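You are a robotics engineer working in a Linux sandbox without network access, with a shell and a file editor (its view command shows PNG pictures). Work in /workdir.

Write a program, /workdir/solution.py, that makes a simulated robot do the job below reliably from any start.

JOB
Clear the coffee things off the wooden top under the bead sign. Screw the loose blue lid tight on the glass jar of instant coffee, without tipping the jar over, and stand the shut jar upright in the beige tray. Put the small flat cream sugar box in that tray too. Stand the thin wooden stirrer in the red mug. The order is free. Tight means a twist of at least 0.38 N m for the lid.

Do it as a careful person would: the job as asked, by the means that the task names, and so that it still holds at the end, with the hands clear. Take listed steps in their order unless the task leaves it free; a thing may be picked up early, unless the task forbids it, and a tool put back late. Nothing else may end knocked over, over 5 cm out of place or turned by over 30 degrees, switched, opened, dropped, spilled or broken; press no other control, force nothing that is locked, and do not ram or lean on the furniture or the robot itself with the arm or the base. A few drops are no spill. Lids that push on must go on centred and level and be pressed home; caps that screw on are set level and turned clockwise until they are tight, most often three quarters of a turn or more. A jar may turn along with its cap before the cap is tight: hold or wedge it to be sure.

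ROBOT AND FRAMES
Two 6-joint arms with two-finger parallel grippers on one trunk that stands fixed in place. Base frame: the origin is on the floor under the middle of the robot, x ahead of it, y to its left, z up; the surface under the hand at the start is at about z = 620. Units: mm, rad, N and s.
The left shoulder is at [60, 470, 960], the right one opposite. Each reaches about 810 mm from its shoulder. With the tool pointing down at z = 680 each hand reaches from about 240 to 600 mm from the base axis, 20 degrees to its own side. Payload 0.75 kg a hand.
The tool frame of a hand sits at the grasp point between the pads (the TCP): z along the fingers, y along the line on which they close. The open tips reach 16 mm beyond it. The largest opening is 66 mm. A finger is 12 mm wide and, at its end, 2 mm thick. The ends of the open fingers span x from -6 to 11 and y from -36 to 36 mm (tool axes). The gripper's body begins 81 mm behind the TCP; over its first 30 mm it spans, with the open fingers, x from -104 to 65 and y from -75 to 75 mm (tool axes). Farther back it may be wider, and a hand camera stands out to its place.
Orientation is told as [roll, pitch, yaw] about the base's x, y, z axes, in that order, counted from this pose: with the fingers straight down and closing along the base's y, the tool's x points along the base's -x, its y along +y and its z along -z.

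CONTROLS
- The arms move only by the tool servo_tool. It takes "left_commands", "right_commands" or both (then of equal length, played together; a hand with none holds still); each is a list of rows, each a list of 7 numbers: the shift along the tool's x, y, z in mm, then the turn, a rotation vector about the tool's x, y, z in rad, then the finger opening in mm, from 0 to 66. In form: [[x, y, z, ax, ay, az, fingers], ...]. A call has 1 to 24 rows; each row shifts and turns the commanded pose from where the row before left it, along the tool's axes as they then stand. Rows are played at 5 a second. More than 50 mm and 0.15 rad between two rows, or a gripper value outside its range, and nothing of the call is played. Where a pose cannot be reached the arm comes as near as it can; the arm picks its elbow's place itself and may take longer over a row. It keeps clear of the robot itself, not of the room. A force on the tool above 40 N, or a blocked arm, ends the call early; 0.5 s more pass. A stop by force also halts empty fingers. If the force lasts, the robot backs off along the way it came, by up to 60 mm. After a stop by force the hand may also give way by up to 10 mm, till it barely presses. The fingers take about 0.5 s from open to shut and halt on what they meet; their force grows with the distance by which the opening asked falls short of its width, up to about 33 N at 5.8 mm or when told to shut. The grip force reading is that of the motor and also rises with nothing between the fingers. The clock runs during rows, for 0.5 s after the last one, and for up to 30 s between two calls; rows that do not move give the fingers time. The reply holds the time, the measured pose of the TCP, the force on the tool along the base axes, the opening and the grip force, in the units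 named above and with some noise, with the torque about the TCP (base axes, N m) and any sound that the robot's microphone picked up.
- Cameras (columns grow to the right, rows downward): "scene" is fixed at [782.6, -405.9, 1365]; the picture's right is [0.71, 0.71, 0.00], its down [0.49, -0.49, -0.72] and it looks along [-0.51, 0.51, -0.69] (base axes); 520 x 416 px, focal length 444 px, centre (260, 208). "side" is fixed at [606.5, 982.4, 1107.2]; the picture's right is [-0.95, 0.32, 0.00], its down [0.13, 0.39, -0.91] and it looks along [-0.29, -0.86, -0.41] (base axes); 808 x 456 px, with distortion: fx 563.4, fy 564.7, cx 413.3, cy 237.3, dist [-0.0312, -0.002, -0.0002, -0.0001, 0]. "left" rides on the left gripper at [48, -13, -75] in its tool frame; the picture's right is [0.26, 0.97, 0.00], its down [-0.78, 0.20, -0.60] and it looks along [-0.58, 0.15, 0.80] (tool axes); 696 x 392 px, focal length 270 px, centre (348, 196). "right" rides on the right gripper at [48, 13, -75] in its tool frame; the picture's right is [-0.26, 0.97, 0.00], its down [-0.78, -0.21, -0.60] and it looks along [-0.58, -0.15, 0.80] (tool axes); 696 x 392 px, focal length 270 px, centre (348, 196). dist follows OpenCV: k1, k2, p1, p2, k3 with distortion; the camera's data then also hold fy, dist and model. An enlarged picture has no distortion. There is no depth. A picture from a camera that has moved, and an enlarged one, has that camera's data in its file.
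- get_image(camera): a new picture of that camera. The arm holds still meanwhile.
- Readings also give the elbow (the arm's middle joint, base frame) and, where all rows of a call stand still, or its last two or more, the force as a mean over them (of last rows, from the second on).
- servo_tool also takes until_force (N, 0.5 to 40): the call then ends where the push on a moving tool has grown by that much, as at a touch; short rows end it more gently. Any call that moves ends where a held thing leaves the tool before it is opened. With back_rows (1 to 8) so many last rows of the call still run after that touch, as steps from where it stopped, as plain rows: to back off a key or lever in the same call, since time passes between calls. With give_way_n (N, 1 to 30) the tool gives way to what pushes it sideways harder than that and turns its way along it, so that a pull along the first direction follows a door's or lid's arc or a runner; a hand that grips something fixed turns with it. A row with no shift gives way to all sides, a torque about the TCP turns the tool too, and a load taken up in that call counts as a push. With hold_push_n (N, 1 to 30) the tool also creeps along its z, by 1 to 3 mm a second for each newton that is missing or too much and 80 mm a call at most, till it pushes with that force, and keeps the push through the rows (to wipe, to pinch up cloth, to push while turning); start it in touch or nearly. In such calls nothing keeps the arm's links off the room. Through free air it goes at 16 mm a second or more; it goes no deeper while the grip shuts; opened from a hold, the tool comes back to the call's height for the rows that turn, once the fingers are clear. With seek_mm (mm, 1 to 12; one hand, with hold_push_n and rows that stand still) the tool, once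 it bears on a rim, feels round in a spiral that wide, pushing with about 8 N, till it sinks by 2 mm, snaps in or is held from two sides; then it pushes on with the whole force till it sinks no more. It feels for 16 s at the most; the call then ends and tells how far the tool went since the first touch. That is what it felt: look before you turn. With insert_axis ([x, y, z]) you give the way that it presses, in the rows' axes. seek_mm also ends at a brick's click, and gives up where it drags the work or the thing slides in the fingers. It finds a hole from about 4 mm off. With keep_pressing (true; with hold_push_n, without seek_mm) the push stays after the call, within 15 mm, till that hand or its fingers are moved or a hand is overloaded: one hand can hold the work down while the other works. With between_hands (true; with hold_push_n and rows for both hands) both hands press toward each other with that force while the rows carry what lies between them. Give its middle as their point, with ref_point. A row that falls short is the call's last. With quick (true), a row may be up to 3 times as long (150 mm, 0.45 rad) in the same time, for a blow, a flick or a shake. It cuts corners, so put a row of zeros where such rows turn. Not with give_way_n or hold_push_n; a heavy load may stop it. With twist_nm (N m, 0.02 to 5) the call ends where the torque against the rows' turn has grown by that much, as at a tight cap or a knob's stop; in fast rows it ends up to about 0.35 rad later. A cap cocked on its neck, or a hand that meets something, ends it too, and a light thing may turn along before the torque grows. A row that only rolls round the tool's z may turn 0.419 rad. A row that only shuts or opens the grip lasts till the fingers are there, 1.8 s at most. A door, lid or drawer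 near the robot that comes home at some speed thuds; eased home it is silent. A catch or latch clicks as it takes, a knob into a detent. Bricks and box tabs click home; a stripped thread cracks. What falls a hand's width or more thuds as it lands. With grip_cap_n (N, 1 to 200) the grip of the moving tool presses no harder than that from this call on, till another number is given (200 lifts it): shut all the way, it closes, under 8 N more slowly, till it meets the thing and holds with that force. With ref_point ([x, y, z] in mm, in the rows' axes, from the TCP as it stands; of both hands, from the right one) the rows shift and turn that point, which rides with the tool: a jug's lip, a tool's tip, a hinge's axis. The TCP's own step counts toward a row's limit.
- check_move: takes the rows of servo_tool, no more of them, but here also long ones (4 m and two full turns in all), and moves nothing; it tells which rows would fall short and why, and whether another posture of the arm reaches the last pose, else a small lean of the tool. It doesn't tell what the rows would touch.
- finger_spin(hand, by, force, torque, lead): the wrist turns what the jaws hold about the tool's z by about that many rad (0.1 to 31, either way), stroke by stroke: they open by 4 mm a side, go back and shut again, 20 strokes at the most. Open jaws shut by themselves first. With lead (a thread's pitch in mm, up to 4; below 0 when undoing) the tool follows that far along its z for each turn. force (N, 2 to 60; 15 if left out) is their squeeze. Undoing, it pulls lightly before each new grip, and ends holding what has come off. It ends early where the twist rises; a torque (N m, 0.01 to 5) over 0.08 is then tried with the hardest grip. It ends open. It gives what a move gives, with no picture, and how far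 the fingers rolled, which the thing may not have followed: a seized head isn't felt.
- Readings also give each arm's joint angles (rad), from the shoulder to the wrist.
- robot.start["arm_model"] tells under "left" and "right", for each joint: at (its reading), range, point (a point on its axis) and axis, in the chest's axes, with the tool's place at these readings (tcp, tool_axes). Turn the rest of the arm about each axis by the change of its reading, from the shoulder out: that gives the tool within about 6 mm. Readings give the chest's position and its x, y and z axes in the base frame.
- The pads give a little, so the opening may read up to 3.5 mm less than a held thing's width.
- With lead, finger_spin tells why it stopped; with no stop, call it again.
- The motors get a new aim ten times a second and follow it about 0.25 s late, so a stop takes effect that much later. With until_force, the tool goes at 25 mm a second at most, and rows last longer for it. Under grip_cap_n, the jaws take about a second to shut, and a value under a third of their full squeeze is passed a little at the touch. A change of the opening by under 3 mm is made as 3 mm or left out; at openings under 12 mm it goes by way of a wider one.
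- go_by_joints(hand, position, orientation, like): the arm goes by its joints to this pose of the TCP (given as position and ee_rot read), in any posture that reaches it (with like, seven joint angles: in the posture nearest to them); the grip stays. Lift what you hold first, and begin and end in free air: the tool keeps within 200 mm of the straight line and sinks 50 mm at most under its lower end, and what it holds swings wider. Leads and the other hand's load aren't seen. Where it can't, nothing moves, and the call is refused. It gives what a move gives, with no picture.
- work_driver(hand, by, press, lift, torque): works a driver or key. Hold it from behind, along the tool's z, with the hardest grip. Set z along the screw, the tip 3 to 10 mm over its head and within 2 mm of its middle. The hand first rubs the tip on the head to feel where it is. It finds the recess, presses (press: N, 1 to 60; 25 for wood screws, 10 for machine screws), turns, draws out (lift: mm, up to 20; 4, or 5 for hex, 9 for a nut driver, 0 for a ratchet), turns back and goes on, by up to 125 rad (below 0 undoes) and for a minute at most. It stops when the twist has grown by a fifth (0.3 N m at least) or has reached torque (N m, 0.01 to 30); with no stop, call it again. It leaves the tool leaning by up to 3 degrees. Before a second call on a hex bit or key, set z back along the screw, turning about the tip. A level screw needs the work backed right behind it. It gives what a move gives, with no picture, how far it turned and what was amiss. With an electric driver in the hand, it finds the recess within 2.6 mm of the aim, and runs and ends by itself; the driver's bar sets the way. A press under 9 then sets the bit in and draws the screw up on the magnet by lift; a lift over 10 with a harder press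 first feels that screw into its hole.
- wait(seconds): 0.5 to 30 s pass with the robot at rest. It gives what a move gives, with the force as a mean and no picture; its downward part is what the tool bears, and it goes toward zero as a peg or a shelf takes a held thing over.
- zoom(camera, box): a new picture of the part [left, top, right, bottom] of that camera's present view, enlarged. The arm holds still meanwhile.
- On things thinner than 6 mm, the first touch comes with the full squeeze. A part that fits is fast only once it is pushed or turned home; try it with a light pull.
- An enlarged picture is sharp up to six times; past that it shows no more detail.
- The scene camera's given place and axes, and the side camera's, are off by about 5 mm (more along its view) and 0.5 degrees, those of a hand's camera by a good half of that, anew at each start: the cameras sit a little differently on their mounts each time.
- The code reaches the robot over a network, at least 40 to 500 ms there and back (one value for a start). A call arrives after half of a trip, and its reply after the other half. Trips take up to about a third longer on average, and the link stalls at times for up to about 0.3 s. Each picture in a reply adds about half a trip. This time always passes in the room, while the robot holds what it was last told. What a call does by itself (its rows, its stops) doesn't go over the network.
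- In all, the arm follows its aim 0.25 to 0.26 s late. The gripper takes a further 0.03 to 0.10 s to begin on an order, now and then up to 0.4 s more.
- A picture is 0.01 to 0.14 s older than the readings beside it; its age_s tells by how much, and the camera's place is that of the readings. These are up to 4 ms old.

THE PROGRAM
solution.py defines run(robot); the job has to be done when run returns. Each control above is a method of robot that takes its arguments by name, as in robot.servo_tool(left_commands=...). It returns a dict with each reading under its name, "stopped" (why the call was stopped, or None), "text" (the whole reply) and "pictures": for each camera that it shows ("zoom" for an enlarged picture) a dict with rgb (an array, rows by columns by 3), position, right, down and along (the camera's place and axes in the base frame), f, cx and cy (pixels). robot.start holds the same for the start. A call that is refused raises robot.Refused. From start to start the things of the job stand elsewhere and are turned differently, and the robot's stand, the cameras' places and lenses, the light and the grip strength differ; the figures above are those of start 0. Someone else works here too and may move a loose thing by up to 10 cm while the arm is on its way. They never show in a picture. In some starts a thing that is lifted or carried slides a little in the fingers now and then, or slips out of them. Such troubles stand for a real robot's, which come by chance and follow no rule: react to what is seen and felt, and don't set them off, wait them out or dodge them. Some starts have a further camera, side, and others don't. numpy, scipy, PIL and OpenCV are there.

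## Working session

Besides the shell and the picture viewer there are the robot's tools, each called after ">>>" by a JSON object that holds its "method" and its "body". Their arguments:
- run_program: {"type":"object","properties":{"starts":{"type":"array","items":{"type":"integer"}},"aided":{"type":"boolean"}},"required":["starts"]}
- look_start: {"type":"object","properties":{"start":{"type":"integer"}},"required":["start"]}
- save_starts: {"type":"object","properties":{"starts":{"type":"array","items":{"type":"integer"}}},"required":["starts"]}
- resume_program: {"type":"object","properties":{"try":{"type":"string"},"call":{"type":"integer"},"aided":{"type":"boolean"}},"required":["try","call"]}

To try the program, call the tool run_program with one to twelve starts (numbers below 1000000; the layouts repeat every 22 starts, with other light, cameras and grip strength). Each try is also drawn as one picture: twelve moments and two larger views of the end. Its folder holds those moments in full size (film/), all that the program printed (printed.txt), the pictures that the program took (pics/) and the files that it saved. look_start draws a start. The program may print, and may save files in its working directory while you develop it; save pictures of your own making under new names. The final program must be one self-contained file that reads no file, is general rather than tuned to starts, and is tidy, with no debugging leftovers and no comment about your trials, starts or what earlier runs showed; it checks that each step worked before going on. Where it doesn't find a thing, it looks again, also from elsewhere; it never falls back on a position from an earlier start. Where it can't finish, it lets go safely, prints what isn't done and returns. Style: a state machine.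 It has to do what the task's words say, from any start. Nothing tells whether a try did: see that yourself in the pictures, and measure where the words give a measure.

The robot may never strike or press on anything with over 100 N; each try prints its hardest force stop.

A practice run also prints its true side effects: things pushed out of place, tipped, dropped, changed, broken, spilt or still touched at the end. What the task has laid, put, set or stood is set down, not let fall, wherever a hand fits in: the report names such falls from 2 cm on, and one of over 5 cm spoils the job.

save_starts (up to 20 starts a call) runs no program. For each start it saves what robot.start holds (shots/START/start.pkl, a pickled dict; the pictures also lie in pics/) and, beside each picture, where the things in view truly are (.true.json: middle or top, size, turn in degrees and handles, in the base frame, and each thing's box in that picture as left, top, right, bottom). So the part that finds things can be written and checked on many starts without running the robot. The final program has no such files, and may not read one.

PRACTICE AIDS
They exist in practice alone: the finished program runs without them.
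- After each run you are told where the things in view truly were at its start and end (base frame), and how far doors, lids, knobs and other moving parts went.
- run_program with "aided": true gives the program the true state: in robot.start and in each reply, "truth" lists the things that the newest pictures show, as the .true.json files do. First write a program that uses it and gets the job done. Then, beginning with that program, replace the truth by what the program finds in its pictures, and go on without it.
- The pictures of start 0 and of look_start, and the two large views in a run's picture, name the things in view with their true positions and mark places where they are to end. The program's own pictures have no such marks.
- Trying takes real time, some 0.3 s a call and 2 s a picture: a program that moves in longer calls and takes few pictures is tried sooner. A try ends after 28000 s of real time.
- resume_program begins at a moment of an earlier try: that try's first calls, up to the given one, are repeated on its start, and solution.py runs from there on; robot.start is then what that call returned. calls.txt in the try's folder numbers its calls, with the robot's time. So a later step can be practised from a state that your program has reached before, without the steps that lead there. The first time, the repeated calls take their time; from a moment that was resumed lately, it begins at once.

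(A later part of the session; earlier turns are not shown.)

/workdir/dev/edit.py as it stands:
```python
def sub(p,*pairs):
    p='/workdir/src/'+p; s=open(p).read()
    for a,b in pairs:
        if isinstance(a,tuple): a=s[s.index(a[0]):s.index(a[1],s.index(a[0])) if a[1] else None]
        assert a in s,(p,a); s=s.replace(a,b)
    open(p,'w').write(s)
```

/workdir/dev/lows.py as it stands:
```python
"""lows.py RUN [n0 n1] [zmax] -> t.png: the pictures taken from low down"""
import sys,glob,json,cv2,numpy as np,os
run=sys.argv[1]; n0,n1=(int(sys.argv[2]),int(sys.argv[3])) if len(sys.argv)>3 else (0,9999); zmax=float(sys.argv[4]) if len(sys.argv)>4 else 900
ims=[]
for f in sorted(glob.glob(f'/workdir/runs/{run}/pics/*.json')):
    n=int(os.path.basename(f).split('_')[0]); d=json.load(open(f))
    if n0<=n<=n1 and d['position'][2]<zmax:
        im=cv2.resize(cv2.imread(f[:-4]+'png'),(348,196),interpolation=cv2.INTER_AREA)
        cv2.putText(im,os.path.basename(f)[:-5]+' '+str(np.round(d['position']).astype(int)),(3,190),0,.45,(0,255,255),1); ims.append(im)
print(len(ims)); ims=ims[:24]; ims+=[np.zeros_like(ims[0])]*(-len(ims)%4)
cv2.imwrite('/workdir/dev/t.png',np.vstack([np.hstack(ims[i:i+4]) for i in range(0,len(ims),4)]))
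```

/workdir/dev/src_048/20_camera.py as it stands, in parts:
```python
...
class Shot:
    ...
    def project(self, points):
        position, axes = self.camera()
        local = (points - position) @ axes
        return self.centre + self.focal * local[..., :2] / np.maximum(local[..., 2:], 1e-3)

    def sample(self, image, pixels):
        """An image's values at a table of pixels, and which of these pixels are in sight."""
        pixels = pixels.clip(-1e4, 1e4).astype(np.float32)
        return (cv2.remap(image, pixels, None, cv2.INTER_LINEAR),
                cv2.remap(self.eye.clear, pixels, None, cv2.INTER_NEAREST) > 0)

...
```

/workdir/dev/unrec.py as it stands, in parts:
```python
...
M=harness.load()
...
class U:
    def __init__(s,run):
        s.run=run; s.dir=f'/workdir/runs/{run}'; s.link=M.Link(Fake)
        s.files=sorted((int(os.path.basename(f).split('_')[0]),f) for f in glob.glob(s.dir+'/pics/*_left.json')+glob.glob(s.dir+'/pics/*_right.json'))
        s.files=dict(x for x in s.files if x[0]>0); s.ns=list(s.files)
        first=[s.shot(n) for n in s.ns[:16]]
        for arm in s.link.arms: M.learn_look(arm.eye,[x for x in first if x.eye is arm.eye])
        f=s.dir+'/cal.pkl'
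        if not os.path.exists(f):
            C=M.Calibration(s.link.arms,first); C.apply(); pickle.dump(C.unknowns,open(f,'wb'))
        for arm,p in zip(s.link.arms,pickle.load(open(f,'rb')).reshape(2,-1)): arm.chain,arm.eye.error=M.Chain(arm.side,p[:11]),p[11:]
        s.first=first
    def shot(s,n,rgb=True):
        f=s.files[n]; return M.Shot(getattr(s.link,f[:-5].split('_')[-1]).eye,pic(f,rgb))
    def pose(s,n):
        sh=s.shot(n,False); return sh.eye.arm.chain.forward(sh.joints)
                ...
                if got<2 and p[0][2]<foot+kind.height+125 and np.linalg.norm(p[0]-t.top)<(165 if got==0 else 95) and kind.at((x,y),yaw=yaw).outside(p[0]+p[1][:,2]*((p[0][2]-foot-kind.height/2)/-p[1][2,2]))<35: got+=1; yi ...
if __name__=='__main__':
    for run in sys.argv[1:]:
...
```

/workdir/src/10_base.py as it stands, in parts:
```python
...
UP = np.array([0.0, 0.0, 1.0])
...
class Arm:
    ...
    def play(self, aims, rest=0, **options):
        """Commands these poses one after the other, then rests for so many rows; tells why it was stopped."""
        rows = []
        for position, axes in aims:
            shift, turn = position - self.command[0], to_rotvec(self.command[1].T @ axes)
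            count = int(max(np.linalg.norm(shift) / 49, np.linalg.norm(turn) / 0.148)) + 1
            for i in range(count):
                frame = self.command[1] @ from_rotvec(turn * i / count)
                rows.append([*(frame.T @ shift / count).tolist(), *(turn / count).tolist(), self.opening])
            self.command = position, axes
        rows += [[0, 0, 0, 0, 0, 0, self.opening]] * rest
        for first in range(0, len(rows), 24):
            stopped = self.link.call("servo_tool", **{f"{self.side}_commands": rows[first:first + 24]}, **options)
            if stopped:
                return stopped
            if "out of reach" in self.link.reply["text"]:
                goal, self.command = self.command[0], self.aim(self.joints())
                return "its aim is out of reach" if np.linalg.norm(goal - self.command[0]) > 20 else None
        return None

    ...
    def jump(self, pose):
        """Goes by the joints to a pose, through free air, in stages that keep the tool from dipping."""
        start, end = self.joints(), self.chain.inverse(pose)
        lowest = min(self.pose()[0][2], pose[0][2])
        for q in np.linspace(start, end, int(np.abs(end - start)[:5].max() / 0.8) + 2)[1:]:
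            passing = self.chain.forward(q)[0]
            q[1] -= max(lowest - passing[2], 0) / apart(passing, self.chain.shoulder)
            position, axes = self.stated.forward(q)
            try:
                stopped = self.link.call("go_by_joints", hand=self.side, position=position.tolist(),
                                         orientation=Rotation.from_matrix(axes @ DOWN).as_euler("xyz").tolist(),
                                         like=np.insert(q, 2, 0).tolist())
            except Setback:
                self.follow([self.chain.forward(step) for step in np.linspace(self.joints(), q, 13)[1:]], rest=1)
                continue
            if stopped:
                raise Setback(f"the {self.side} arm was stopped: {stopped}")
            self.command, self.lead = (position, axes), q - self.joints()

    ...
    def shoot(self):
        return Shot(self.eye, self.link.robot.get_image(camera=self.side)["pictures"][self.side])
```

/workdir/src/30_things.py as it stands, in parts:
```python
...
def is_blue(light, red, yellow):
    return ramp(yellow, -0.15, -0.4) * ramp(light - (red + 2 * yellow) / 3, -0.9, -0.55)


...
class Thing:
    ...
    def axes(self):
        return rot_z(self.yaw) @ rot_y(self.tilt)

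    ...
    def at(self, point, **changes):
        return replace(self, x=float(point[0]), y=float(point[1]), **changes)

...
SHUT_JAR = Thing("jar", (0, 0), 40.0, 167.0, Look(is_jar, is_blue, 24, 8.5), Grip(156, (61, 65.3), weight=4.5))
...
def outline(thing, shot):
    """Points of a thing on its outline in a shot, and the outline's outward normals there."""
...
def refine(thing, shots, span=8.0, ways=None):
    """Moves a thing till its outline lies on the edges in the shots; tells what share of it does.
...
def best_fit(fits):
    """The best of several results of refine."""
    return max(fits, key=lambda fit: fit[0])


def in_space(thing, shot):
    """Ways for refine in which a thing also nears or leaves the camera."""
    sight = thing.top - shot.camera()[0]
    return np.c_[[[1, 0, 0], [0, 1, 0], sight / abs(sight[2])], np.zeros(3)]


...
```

View /workdir/dev/t.png

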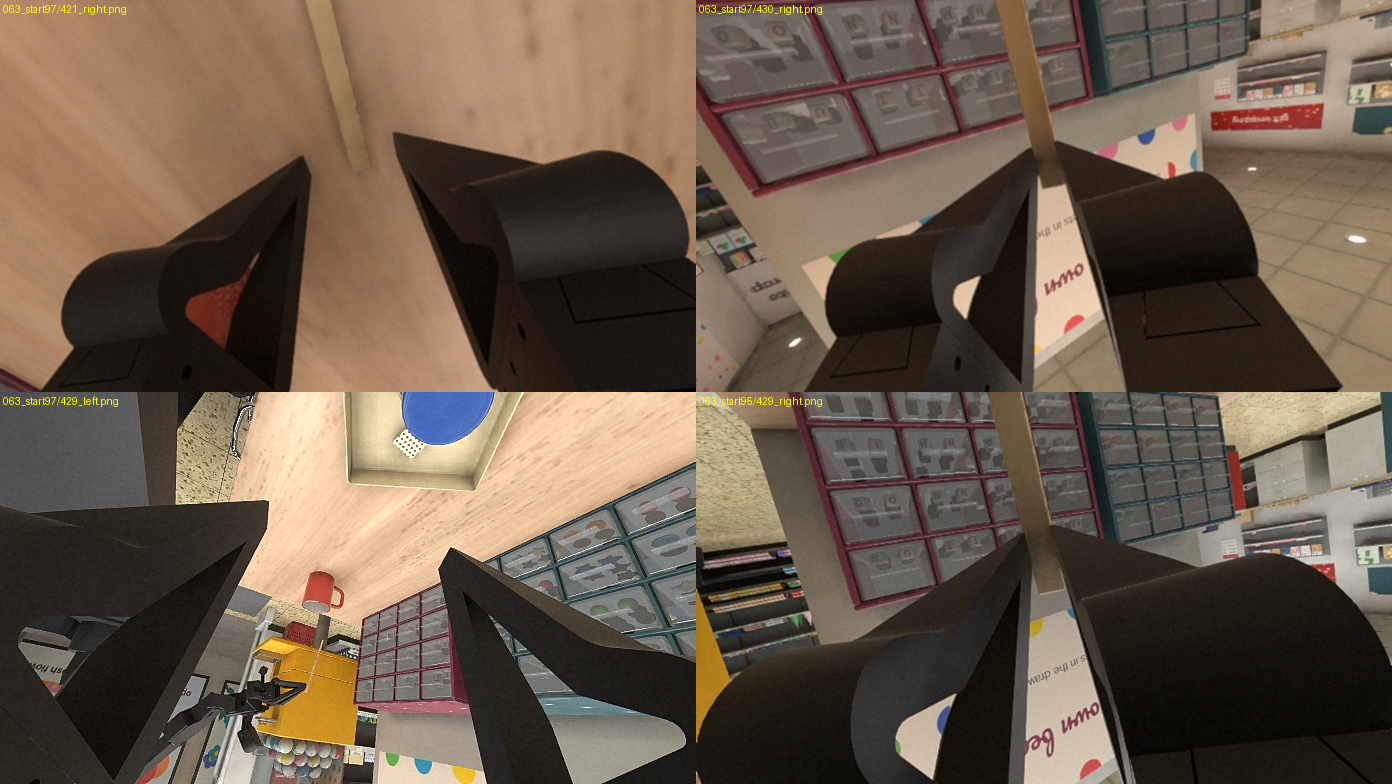

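```bash
cd /workdir; sed -n 1,100p src/20_camera.py
```

```text
# ----------------------------------------------------------------------------------------------------- cameras

def camera_axes(picture):
    u, _, v = np.linalg.svd(np.array([picture["right"], picture["down"], picture["along"]]).T)
    return u @ v


class Eye:
    """A hand camera: its stated mount on the tool, the mount's error, and how it renders the scene."""

    def __init__(self, arm, picture):
        self.arm = arm
        self.place = np.array([48.0, 13.0 * arm.chain.sign, -75.0])
        self.axes = arm.read_pose()[1].T @ camera_axes(picture)
        self.error = np.zeros(6)            # shift and turn of the true mount, in the tool's axes
        self.clear = None                   # pixels that the open fingers do not cover
        self.wood = None                    # colour of the wooden top

    def pose(self, q, chain, error):
        position, axes = chain.forward(q)
        return position + axes @ (self.place + error[:3]), axes @ from_rotvec(error[3:]) @ self.axes


class Shot:
    """A picture of a hand camera with the joint readings at which it was taken."""

    def __init__(self, eye, picture):
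        self.eye, self.rgb, self.focal = eye, picture["rgb"], picture["f"]
        self.centre = np.array([picture["cx"], picture["cy"]]) - 0.5
        axes = camera_axes(picture) @ eye.axes.T
        self.joints = eye.arm.joints((picture["position"] - axes @ eye.place, axes))

    def camera(self):
        return self.eye.pose(self.joints, self.eye.arm.chain, self.eye.error)

    def rays(self, pixels):
        """Directions of pixels in the camera's axes."""
        return unit(np.c_[(pixels - self.centre) / self.focal, np.ones(len(pixels))])

    def project(self, points):
        position, axes = self.camera()
        local = (points - position) @ axes
        return self.centre + self.focal * local[..., :2] / np.maximum(local[..., 2:], 1e-3)

    def sample(self, image, pixels):
        """An image's values at a table of pixels, and which of these pixels are in sight."""
        pixels = pixels.clip(-1e4, 1e4).astype(np.float32)
        return (cv2.remap(image, pixels, None, cv2.INTER_LINEAR),
                cv2.remap(self.eye.clear, pixels, None, cv2.INTER_NEAREST) > 0)

    @cached_property
    def tints(self):
        """How much lighter, redder and yellower than the wood each pixel is, as logarithms."""
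        ratio = (cv2.GaussianBlur(self.rgb.astype(np.float32), (0, 0), 0.9) + 4) / (self.eye.wood + 4)
        red, green, blue = np.log(ratio, dtype=np.float32).transpose(2, 0, 1)
        return (red + green + blue) / 3, red - green, green - blue


def learn_look(eye, shots):
    """Learns which pixels the fingers, dark in nearly all shots, leave clear, and the colour of the wood."""
    light = np.percentile([cv2.GaussianBlur(shot.rgb.max(2), (0, 0), 1.5) for shot in shots], 70, axis=0)
    bright = cv2.threshold(light.astype(np.uint8), 0, 1, cv2.THRESH_OTSU)[1]
    eye.clear = cv2.erode(bright, np.ones((9, 9), np.uint8))
    x, y = np.mgrid[300:680:4, -300:200:4]
    samples = [shot.sample(shot.rgb, shot.project(np.dstack([x, y, np.full(x.shape, TABLE)]))) for shot in shots]
    eye.wood = np.median(np.vstack([colours[seen] for colours, seen in samples]), axis=0)


class Calibration:
    """Finds the errors of both arms and of their cameras' mounts from features that the shots share.

    Matching rays have to meet, and most meet on the wooden top or on the floor.
    """
    SPREAD = np.tile([0.02, 0.008, 0.008, 0.04, 0.04, 0.04, 3, 3, 3, 0.007, 0.007, 3, 3, 3, 0.005, 0.005, 0.005], 2)

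    def __init__(self, arms, shots):
        self.arms, self.shots = arms, shots
        self.features = [self.detect(shot) for shot in shots]
        self.unknowns = np.zeros(len(self.SPREAD))
        self.pairs = None                   # for each match: its two shots, its two rays and its likely height

    @staticmethod
    def detect(shot):
        """Rays and looks of the strongest features on the wood and of those elsewhere, under their likely heights."""
        sift = cv2.SIFT_create(contrastThreshold=0.003, enable_precise_upscale=True)
        points, looks = sift.detectAndCompute(cv2.cvtColor(shot.rgb, cv2.COLOR_RGB2GRAY), shot.eye.clear)
        pixels, looks = np.array([point.pt for point in points]), np.sqrt(looks / looks.sum(1, keepdims=True))
        wood = is_wood(*(cv2.GaussianBlur(tint, (0, 0), 1.8) for tint in shot.tints)) > 0.3
        wood = cv2.erode(wood.astype(np.uint8), np.ones((9, 9), np.uint8))
        order = np.argsort([-point.response for point in points])
        on_wood = wood[pixels[order, 1].astype(int), pixels[order, 0].astype(int)] > 0
        groups = {TABLE: order[on_wood][:1000], 0.0: order[~on_wood][:1000]}
        return {level: (shot.rays(pixels[group]), looks[group]) for level, group in groups.items() if len(group) > 1}

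    def models(self, unknowns):
        return {arm: (Chain(arm.side, part[:11]), part[11:]) for arm, part in zip(self.arms, np.split(unknowns, 2))}

    def cameras(self, unknowns):
        models = self.models(unknowns)
```

```bash
cd /workdir; sed -n '/^def outline\|^def edge_fit\|^def refine\|^def in_space\|^def best_fit\|^def holds_stirrer/,/^$/p' src/30_things.py | head -5; grep -n "^def " src/30_things.py; sed -n '/^def contrast/,/^def locate/p' src/30_things.py | head -90
```

```text
def outline(thing, shot):
    """Points of a thing on its outline in a shot, and the outline's outward normals there."""
    corners = np.vstack([thing.ring(thing.height - down, thing.look.inset) for down in (0, thing.look.depth)])
    hull = corners[cv2.convexHull(shot.project(corners).astype(np.float32), returnPoints=False)[:, 0]]
    hull = np.vstack([hull, hull[:1]])
4:def ramp(value, zero, one):
10:def is_wood(light, red, yellow):
14:def is_blue(light, red, yellow):
18:def is_red(light, red, yellow):
22:def is_mug(light, red, yellow):
27:def is_jar(light, red, yellow):
32:def is_cream(light, red, yellow):
36:def is_beige(light, red, yellow):
40:def is_straw(light, red, yellow):
46:def unshaded(rate, dim):
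51:def greyness(light, red, yellow):
160:def plan_view(shots, rate, level):
172:def average(view, mask):
177:def find_top(shots):
186:def spot(thing, shots, free, tray=None):
214:def outline(thing, shot):
226:def refine(thing, shots, span=8.0, ways=None):
254:def best_fit(fits):
259:def in_space(thing, shot):
265:def shares(rate, shots, points):
271:def core(thing, levels, inset):
277:def has_gone(thing, shots):
283:def locate(thing, shots, free, tray=None):
295:def find_handle(mug, shots):
309:def hollowness(lid, shots):
322:def find_lid(shots, free, tray):
339:def find_lid_on(jar, shots):
346:def find_fallen(shots, free, tray):
358:def by_its_rim(jar, shots):
364:def holds_stirrer(mug, shots):
```

```bash
cd /workdir/dev; cat > t_hang.py <<'E'
"""t_hang.py RUN..: the held stirrer above the mug, with where it is assumed to hang -> t.png"""
from unrec import *
def lean_of(axes):
    f=np.cross(axes[:,1],M.UP); return np.arctan2(axes[:,2]@f,-axes[2,2])
def hangs(u):
    """(left picture, right picture, hover picture)"""
    for i,n in enumerate(u.ns[3:],3):
        if u.files[n].endswith('right.json') and u.files[u.ns[i-2]].endswith('right.json'):
            p,h=u.pose(n),u.pose(u.ns[i-2])
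            if p[0][2]>880 and lean_of(p[1])>0.75 and h[0][2]<680: yield u.ns[i-1],n,u.ns[i-2]
if __name__=='__main__':
  ims=[]
  for run in sys.argv[1:]:
    u=U(run)
    for l,r,h in hangs(u):
        p,a=u.pose(r); l0=lean_of(u.pose(h)[1]); pad=p+a[:,2]*12.5
        row=[]
        for n in (l,r):
            s=u.shot(n); im=s.rgb[...,::-1].copy(); k=5 if n==l else 1
            c=s.project(pad+a@np.array([np.cos(l0),0,-np.sin(l0)])*55) if n==l else np.array([348,140.])
            w=28 if n==l else 140
            A=np.array([[140/w,0,140-c[0]*140/w],[0,140/w,140-c[1]*140/w]]); im=cv2.warpAffine(im,A,(280,280),flags=cv2.INTER_CUBIC) if w==140 else cv2.warpAffine(im,np.array([[3,0,140-3*c[0]],[0,3,140-3*c[1]]]),(280,280),flags=cv2.INTER_CUBIC)
            A=A if w==140 else np.array([[3,0,140-3*c[0]],[0,3,140-3*c[1]]])
            for t in (-13,0,30,60,90,117):
                for y in (-5,5):
                    x=s.project(pad+a@np.array([np.cos(l0)*t,y,-np.sin(l0)*t])); x=A@[*x,1]
                    cv2.circle(im,tuple(np.clip(x,-99,999).round().astype(int).tolist()),1,(0,255,0),-1)
            row.append(im)
        im=np.hstack(row); cv2.putText(im,f'{run} {r} {l0:.2f} {lean_of(a):.2f}',(3,272),0,.5,(0,255,255),1); ims.append(im)
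  ims+=[np.zeros_like(ims[0])]*(-len(ims)%3)
  cv2.imwrite('/workdir/dev/t.png',np.vstack([np.hstack(ims[i:i+3]) for i in range(0,len(ims),3)]))
E
rm -f t.png; python3 t_hang.py 063_start97 063_start94 063_start125 062_start79 062_start80 062_start84
```

```text
(no output)
```

View /workdir/dev/t.png

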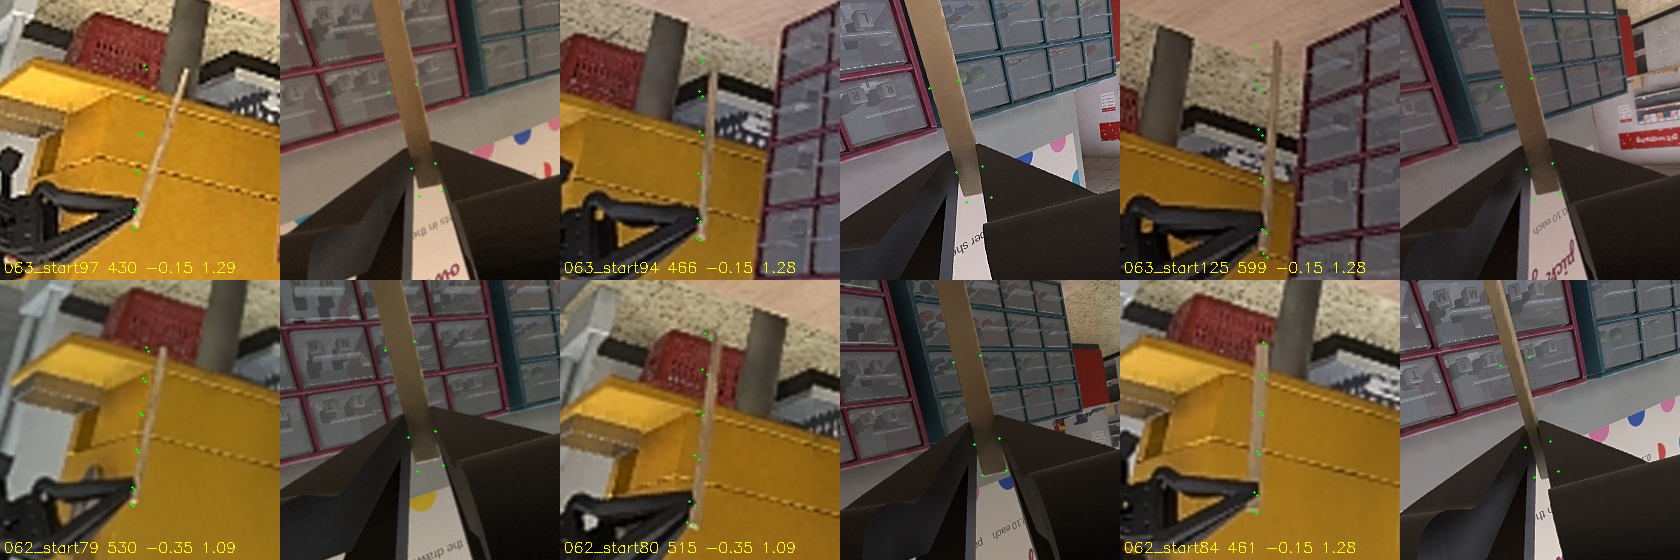

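```bash
cd /workdir; ls runs/063_start125/pics | grep png | awk -F_ '$1>353 && $1<407' | sort -n | tr '\n' ' '; sed -n 318,352p runs/063_start125/calls.txt | sed 's/servo_tool/sv/;s/go_by_joints/J/;s/get_image/img/' | tr '\n' ';'; rm -f dev/t.png; python3 dev/lows.py 063_start125 364 404 1200
```

```text
354_right.png 361_left.png 362_right.png 364_left.png 366_left.png 373_left.png 375_left.png 376_right.png 377_left.png 384_left.png 387_left.png 405_left.png 406_right.png 318 407.6 s J;319 409.3 s J;320 410.8 s J;321 412.2 s J;322 412.3 s img;323 412.4 s img;324 413.5 s sv;325 413.6 s img;326 415.1 s sv;327 415.2 s img;328 416.7 s sv;329 418.3 s sv;330 419.7 s sv;331 422.1 s sv;332 423.1 s sv;333 423.2 s img;334 427.3 s sv;335 427.4 s img;336 427.5 s img;337 427.6 s img;338 429.3 s sv;339 430.3 s sv;340 431.3 s sv;341 433.9 s sv;342 435.1 s sv;343 436.7 s sv;344 436.8 s img;345 441.0 s sv;346 441.1 s img;347 442.6 s sv;348 443.6 s sv;349 444.6 s sv;350 447.6 s sv;351 448.4 s J;352 449.6 s sv;8
```

View /workdir/dev/t.png

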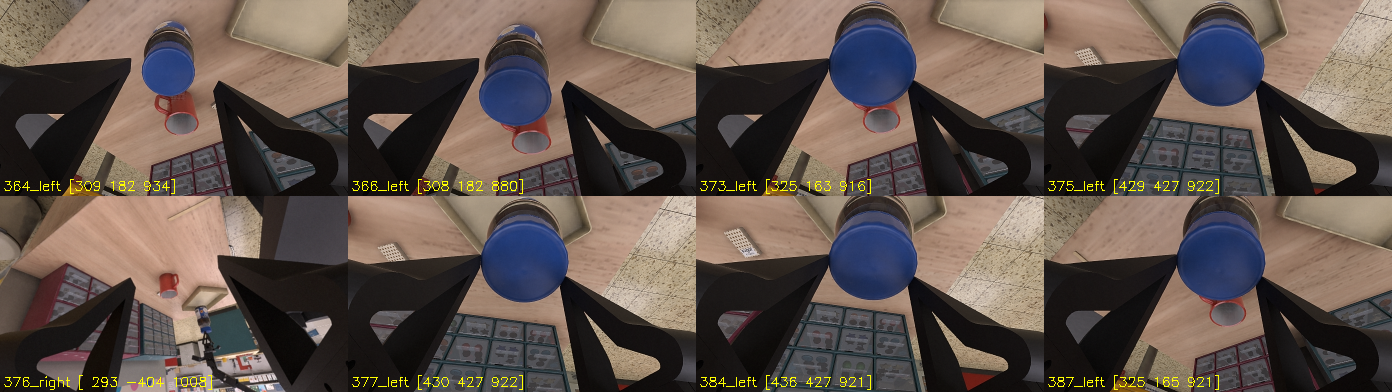

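```bash
cd /workdir; sed -n '/^def outline/,/^def shares/p' src/30_things.py; cat > dev/t_sag2.py <<'E'
"""held-jar pictures of unrecorded runs -> cached list"""
from unrec import *
def held(u):
    for n in u.ns[16:]:
        if not u.files[n].endswith('left.json'): continue
        p,a=u.pose(n); pads=p+10*a[:,2]
        if not 815<pads[2]<862 or a[2,2]>-0.85: continue
        s=u.shot(n); x=s.project(pads-12*a[:,2]).round().astype(int)
        if M.is_blue(*s.tints)[x[1]-8:x[1]+8,x[0]-8:x[0]+8].mean()>.8 and M.is_blue(*s.tints).sum()>16000: yield n,s,pads,a
if __name__=='__main__':
  jar=dataclasses.replace(M.SHUT_JAR,grip=dataclasses.replace(M.SHUT_JAR.grip,height=143))
  for run in sys.argv[1:]:
    u=U(run); out=[]
    for n,shot,pads,a in held(u):
        foot=pads[2]-143
        q,seen=M.best_fit(M.refine(g,[shot],6,M.in_space(g,shot)) for g in (jar.at(pads,foot=foot-s) for s in (0,9,18)))
        out.append(f'{n}:{foot-seen.foot:.0f}/{q:.2f}')
    print(run,' '.join(out),flush=True)
E
cd dev; time python3 t_sag2.py 063_start125 063_start94 063_start97 062_start79 062_start80 062_start84 059_start74
```

```text
def outline(thing, shot):
    """Points of a thing on its outline in a shot, and the outline's outward normals there."""
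    corners = np.vstack([thing.ring(thing.height - down, thing.look.inset) for down in (0, thing.look.depth)])
    hull = corners[cv2.convexHull(shot.project(corners).astype(np.float32), returnPoints=False)[:, 0]]
    hull = np.vstack([hull, hull[:1]])
    sides = np.diff(shot.project(hull), axis=0)
    run = np.r_[0, np.linalg.norm(sides, axis=1).cumsum()]
    marks = (np.arange(120) + 0.5) / 120 * run[-1]
    normals = unit(sides[np.searchsorted(run, marks) - 1] @ [[0, -1], [1, 0]])
    return np.array([np.interp(marks, run, coordinate) for coordinate in hull.T]).T, normals


def refine(thing, shots, span=8.0, ways=None):
    """Moves a thing till its outline lies on the edges in the shots; tells what share of it does.

    The ways are the shifts and turns that it may make, each of about 1 mm; if not given, those on the table.
    """
    if ways is None:
        ways = SHIFTS[:2] if thing.is_round else np.vstack([SHIFTS[:2], [0, 0, 0, 1 / thing.size]])
    images = [thing.look.edge(*shot.tints) for shot in shots]
    reach = 10 if len(ways) < 3 else 6
    step = span / reach
    while step > 0.1:
        trials = np.array(list(itertools.product(np.arange(-reach, reach + 1) * step, repeat=len(ways)))) @ ways
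        contrasts, in_sight = [], []
        for shot, image in zip(shots, images):
            points, normals = outline(thing, shot)
            moves = trials[:, None, :3] + trials[:, None, 3:] * np.cross(UP, points - thing.base)
            pixels = shot.project(points + moves)
            scale = shot.focal / np.linalg.norm(thing.top - shot.camera()[0])
            across = normals * max(1.5, max(step, thing.look.line) * scale)
            (inner, on, outer), seen = zip(*(shot.sample(image, pixels + side * across) for side in (-1, 0, 1)))
            contrasts.append((on - np.maximum(inner, outer)).clip(-0.1, 0.4) if thing.look.line else inner - outer)
            in_sight.append(np.all(seen, axis=0))
        contrast, in_sight = np.hstack(contrasts), np.hstack(in_sight)
        best = (contrast * in_sight).sum(1).argmax()
        thing, step, reach = thing.moved(trials[best]), step / 3, 3
    return float((contrast[best, in_sight[best]] > 0.12).sum() / max(in_sight[best].sum(), 60)), thing


def best_fit(fits):
    """The best of several results of refine."""
    return max(fits, key=lambda fit: fit[0])


def in_space(thing, shot):
    """Ways for refine in which a thing also nears or leaves the camera."""
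    sight = thing.top - shot.camera()[0]
    return np.c_[[[1, 0, 0], [0, 1, 0], sight / abs(sight[2])], np.zeros(3)]


def shares(rate, shots, points):
063_start125 236:11/0.97 238:11/0.99 373:21/0.32 375:9/0.41 377:9/0.41 384:15/0.31 387:18/0.32 439:-1/0.98 441:-1/0.92 443:-1/0.93
063_start94 236:11/0.98 238:11/0.98 410:0/0.98 412:-0/0.94 414:-0/0.94
063_start97 189:12/0.96 191:12/0.96 323:-1/0.90 326:-1/0.90 328:-1/0.90
062_start79 234:12/0.99 236:12/0.96 372:-0/0.88 423:22/0.74 473:-1/0.91 475:-0/0.92 477:-0/0.92
062_start80 242:12/0.86 244:12/0.86 460:-2/0.90 462:-2/0.91 464:-2/0.89
062_start84 180:12/0.95 182:12/0.96 322:-2/0.93 324:-2/0.84 326:-2/0.84
059_start74 235:15/0.90 237:15/0.90 364:-0/0.90 366:21/0.86 368:21/0.86
real	0m7.702s
user	0m6.872s
sys	0m0.621s
```

```bash
cd /workdir/dev; cat > t_sag3.py <<'E'
from t_sag2 import *
jar=dataclasses.replace(M.SHUT_JAR,grip=dataclasses.replace(M.SHUT_JAR.grip,height=143))
ims=[]
for run,ns in (('063_start125',(373,375,439)),('059_start74',(366,))):
    u=U(run)
    for n,shot,pads,a in held(u):
        if n not in ns: continue
        foot=pads[2]-143; im=shot.rgb[...,::-1].copy()
        fits=[M.refine(g,[shot],6,M.in_space(g,shot)) for g in (jar.at(pads,foot=foot-s) for s in (0,9,18,27))]
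        print(run,n,[(round(q,2),(t.base-[*pads[:2],foot]).round(1).tolist()) for q,t in fits])
        q,seen=M.best_fit(fits)
        for x in shot.project(M.outline(seen,shot)[0]): cv2.circle(im,tuple(x.round().astype(int).tolist()),1,(0,255,0),-1)
        b=(M.is_blue(*shot.tints)*255*(0.4+0.6*(shot.eye.clear>0))).astype(np.uint8)
        ims.append(np.vstack([im[:260,200:500],cv2.cvtColor(b,cv2.COLOR_GRAY2BGR)[:260,200:500]]))
cv2.imwrite('t.png',np.hstack(ims))
E
rm -f t.png; python3 t_sag3.py
```

```text
063_start125 373 [(0.21, [-9.2, 4.7, 5.4]), (0.22, [-7.1, 5.2, -6.7]), (0.32, [-5.3, 5.2, -21.3]), (0.95, [-4.9, 4.6, -26.6])]
063_start125 375 [(0.36, [-7.2, 0.9, 0.7]), (0.41, [-5.9, 0.3, -8.7]), (0.3, [-7.8, 0.0, -16.3]), (1.0, [-6.5, 0.1, -27.2])]
063_start125 439 [(0.98, [2.5, -3.6, 0.8]), (0.51, [3.0, -3.9, -2.7]), (0.35, [7.0, -5.1, -18.0]), (0.23, [8.8, -8.7, -31.7])]
059_start74 366 [(0.31, [1.1, -5.8, -6.0]), (0.45, [0.5, -6.0, -16.3]), (0.86, [5.4, -5.6, -20.9]), (0.44, [6.6, -6.3, -26.7])]
```

View /workdir/dev/t.png

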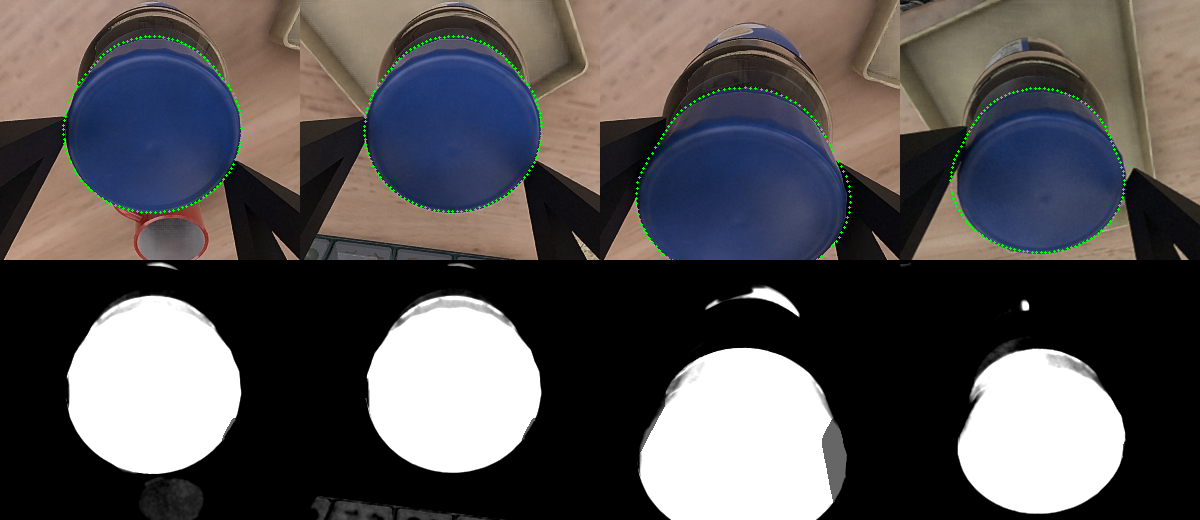

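```bash
cd /workdir/dev; python3 - <<'E'
from edit import sub
sub('30_things.py',
('''def holds_stirrer(mug, shots):''','''def find_hanging(pinch, forward, before, after):
    """By how much the held stirrer has been tipped from level, or None if it does not show clearly.

    It is the thin line, running down from the pinch, along which two shots from one place differ.
    """
    change = np.abs(cv2.GaussianBlur(after.rgb.astype(np.float32) - before.rgb, (0, 0), 0.8)).max(2)
    angles, offsets = np.mgrid[0.3:2.6:0.02, -14:15].reshape(2, -1)
    lengths = np.linspace(20, 105, 35)[:, None]
    lines = (pinch + np.outer(offsets, forward)[:, None]
             - lengths * (np.outer(np.cos(angles), forward) + np.outer(np.sin(angles), UP))[:, None])
    behind, on, ahead = (after.sample(change, after.project(lines + aside * forward))[0] for aside in (-11, 0, 11))
    ridge = on - np.maximum(behind, ahead)
    best = np.sqrt(ridge.clip(0)).sum(1).argmax()
    print(f"   hanging {angles[best]:.2f} off {offsets[best]} share {(ridge[best] > 6).mean():.2f}", end="")  # DEV
    return angles[best] if (ridge[best] > 6).mean() > 0.6 else None


def holds_stirrer(mug, shots):'''))
E
cat > t_hang2.py <<'E'
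from t_hang import *
for g in sys.argv[1:]:
  for d in sorted(glob.glob('/workdir/runs/'+g)):
    run=os.path.basename(d); u=U(run)
    for l,r,h in hangs(u):
        p,a=u.pose(r); t=lean_of(a)-lean_of(u.pose(h)[1]); f=np.cross(a[:,1],M.UP)
        b=[n for n in u.ns if n<h and u.files[n].endswith('left.json')][-1]
        print(run,r,'planned %.2f'%t,end=''); x=M.find_hanging(p+10*a[:,2],f,u.shot(b),u.shot(l)); print(' ->',x and round(x-t,2),flush=True)
E
time python3 t_hang2.py '063_*' '062_*' 2>&1 | cut -c1-120
```

```text
063_start101 430 planned 1.43   hanging 1.44 off 3.0 share 1.00 -> 0.01
063_start110 392 planned 1.44   hanging 1.34 off 14.0 share 0.74 -> -0.1
063_start125 599 planned 1.42   hanging 1.56 off 2.0 share 0.83 -> 0.14
063_start89 429 planned 1.45   hanging 1.42 off 5.0 share 1.00 -> -0.03
063_start91 426 planned 1.44   hanging 1.44 off 3.0 share 1.00 -> 0.0
063_start92 523 planned 1.44   hanging 1.44 off 5.0 share 1.00 -> 0.0
063_start93 422 planned 1.45   hanging 1.42 off 5.0 share 1.00 -> -0.03
063_start94 466 planned 1.43   hanging 1.50 off 4.0 share 1.00 -> 0.07
063_start95 429 planned 1.41   hanging 1.42 off 3.0 share 0.94 -> 0.01
063_start97 430 planned 1.44   hanging 1.70 off 7.0 share 1.00 -> 0.26
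063_start98 518 planned 1.44   hanging 1.42 off 6.0 share 1.00 -> -0.02
063_start99 486 planned 1.44   hanging 1.48 off 5.0 share 1.00 -> 0.04
062_start103 508 planned 1.43   hanging 1.38 off 7.0 share 0.80 -> -0.05
062_start78 430 planned 1.44   hanging 1.38 off 5.0 share 0.77 -> -0.06
062_start79 530 planned 1.44   hanging 1.54 off 5.0 share 1.00 -> 0.1
062_start80 515 planned 1.44   hanging 1.48 off 5.0 share 1.00 -> 0.04
062_start82 484 planned 1.44   hanging 1.44 off 5.0 share 1.00 -> 0.0
062_start83 483 planned 1.44   hanging 1.42 off 5.0 share 1.00 -> -0.02
062_start84 461 planned 1.44   hanging 1.44 off 0.0 share 1.00 -> 0.0
062_start85 474 planned 1.44   hanging 1.44 off 4.0 share 1.00 -> 0.0
062_start86 465 planned 1.42   hanging 1.44 off 3.0 share 0.97 -> 0.02
062_start87 481 planned 1.43   hanging 1.48 off 3.0 share 1.00 -> 0.05
062_start90 428 planned 1.42   hanging 1.42 off 4.0 share 0.97 -> 0.0
062_start96 466 planned 1.44   hanging 1.44 off 3.0 share 1.00 -> 0.0
real	2m21.959s
user	3m29.713s
sys	0m2.515s
```

```bash
cd /workdir/dev; cat > t_hang3.py <<'E'
from t_hang import *
ims=[]
for run in sys.argv[1:]:
    u=U(run)
    for l,r,h in hangs(u):
        p,a=u.pose(r); b=[n for n in u.ns if n<h and u.files[n].endswith('left.json')][-1]
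        A,B=u.shot(l),u.shot(b); c=A.project(p+10*a[:,2]-55*M.UP); T=np.array([[2,0,120-2*c[0]],[0,2,120-2*c[1]]])
        ch=np.abs(cv2.GaussianBlur(A.rgb.astype(np.float32)-B.rgb,(0,0),0.8)).max(2)
        ims.append(np.vstack([cv2.warpAffine(x,T,(240,240),flags=cv2.INTER_CUBIC) for x in (A.rgb[...,::-1].copy(),cv2.cvtColor((ch*4).clip(0,255).astype(np.uint8),cv2.COLOR_GRAY2BGR))]))
cv2.imwrite('t.png',np.hstack(ims))
E
rm -f t.png; python3 t_hang3.py 063_start110 063_start125 062_start103 062_start78 063_start97
```

```text
(no output)
```

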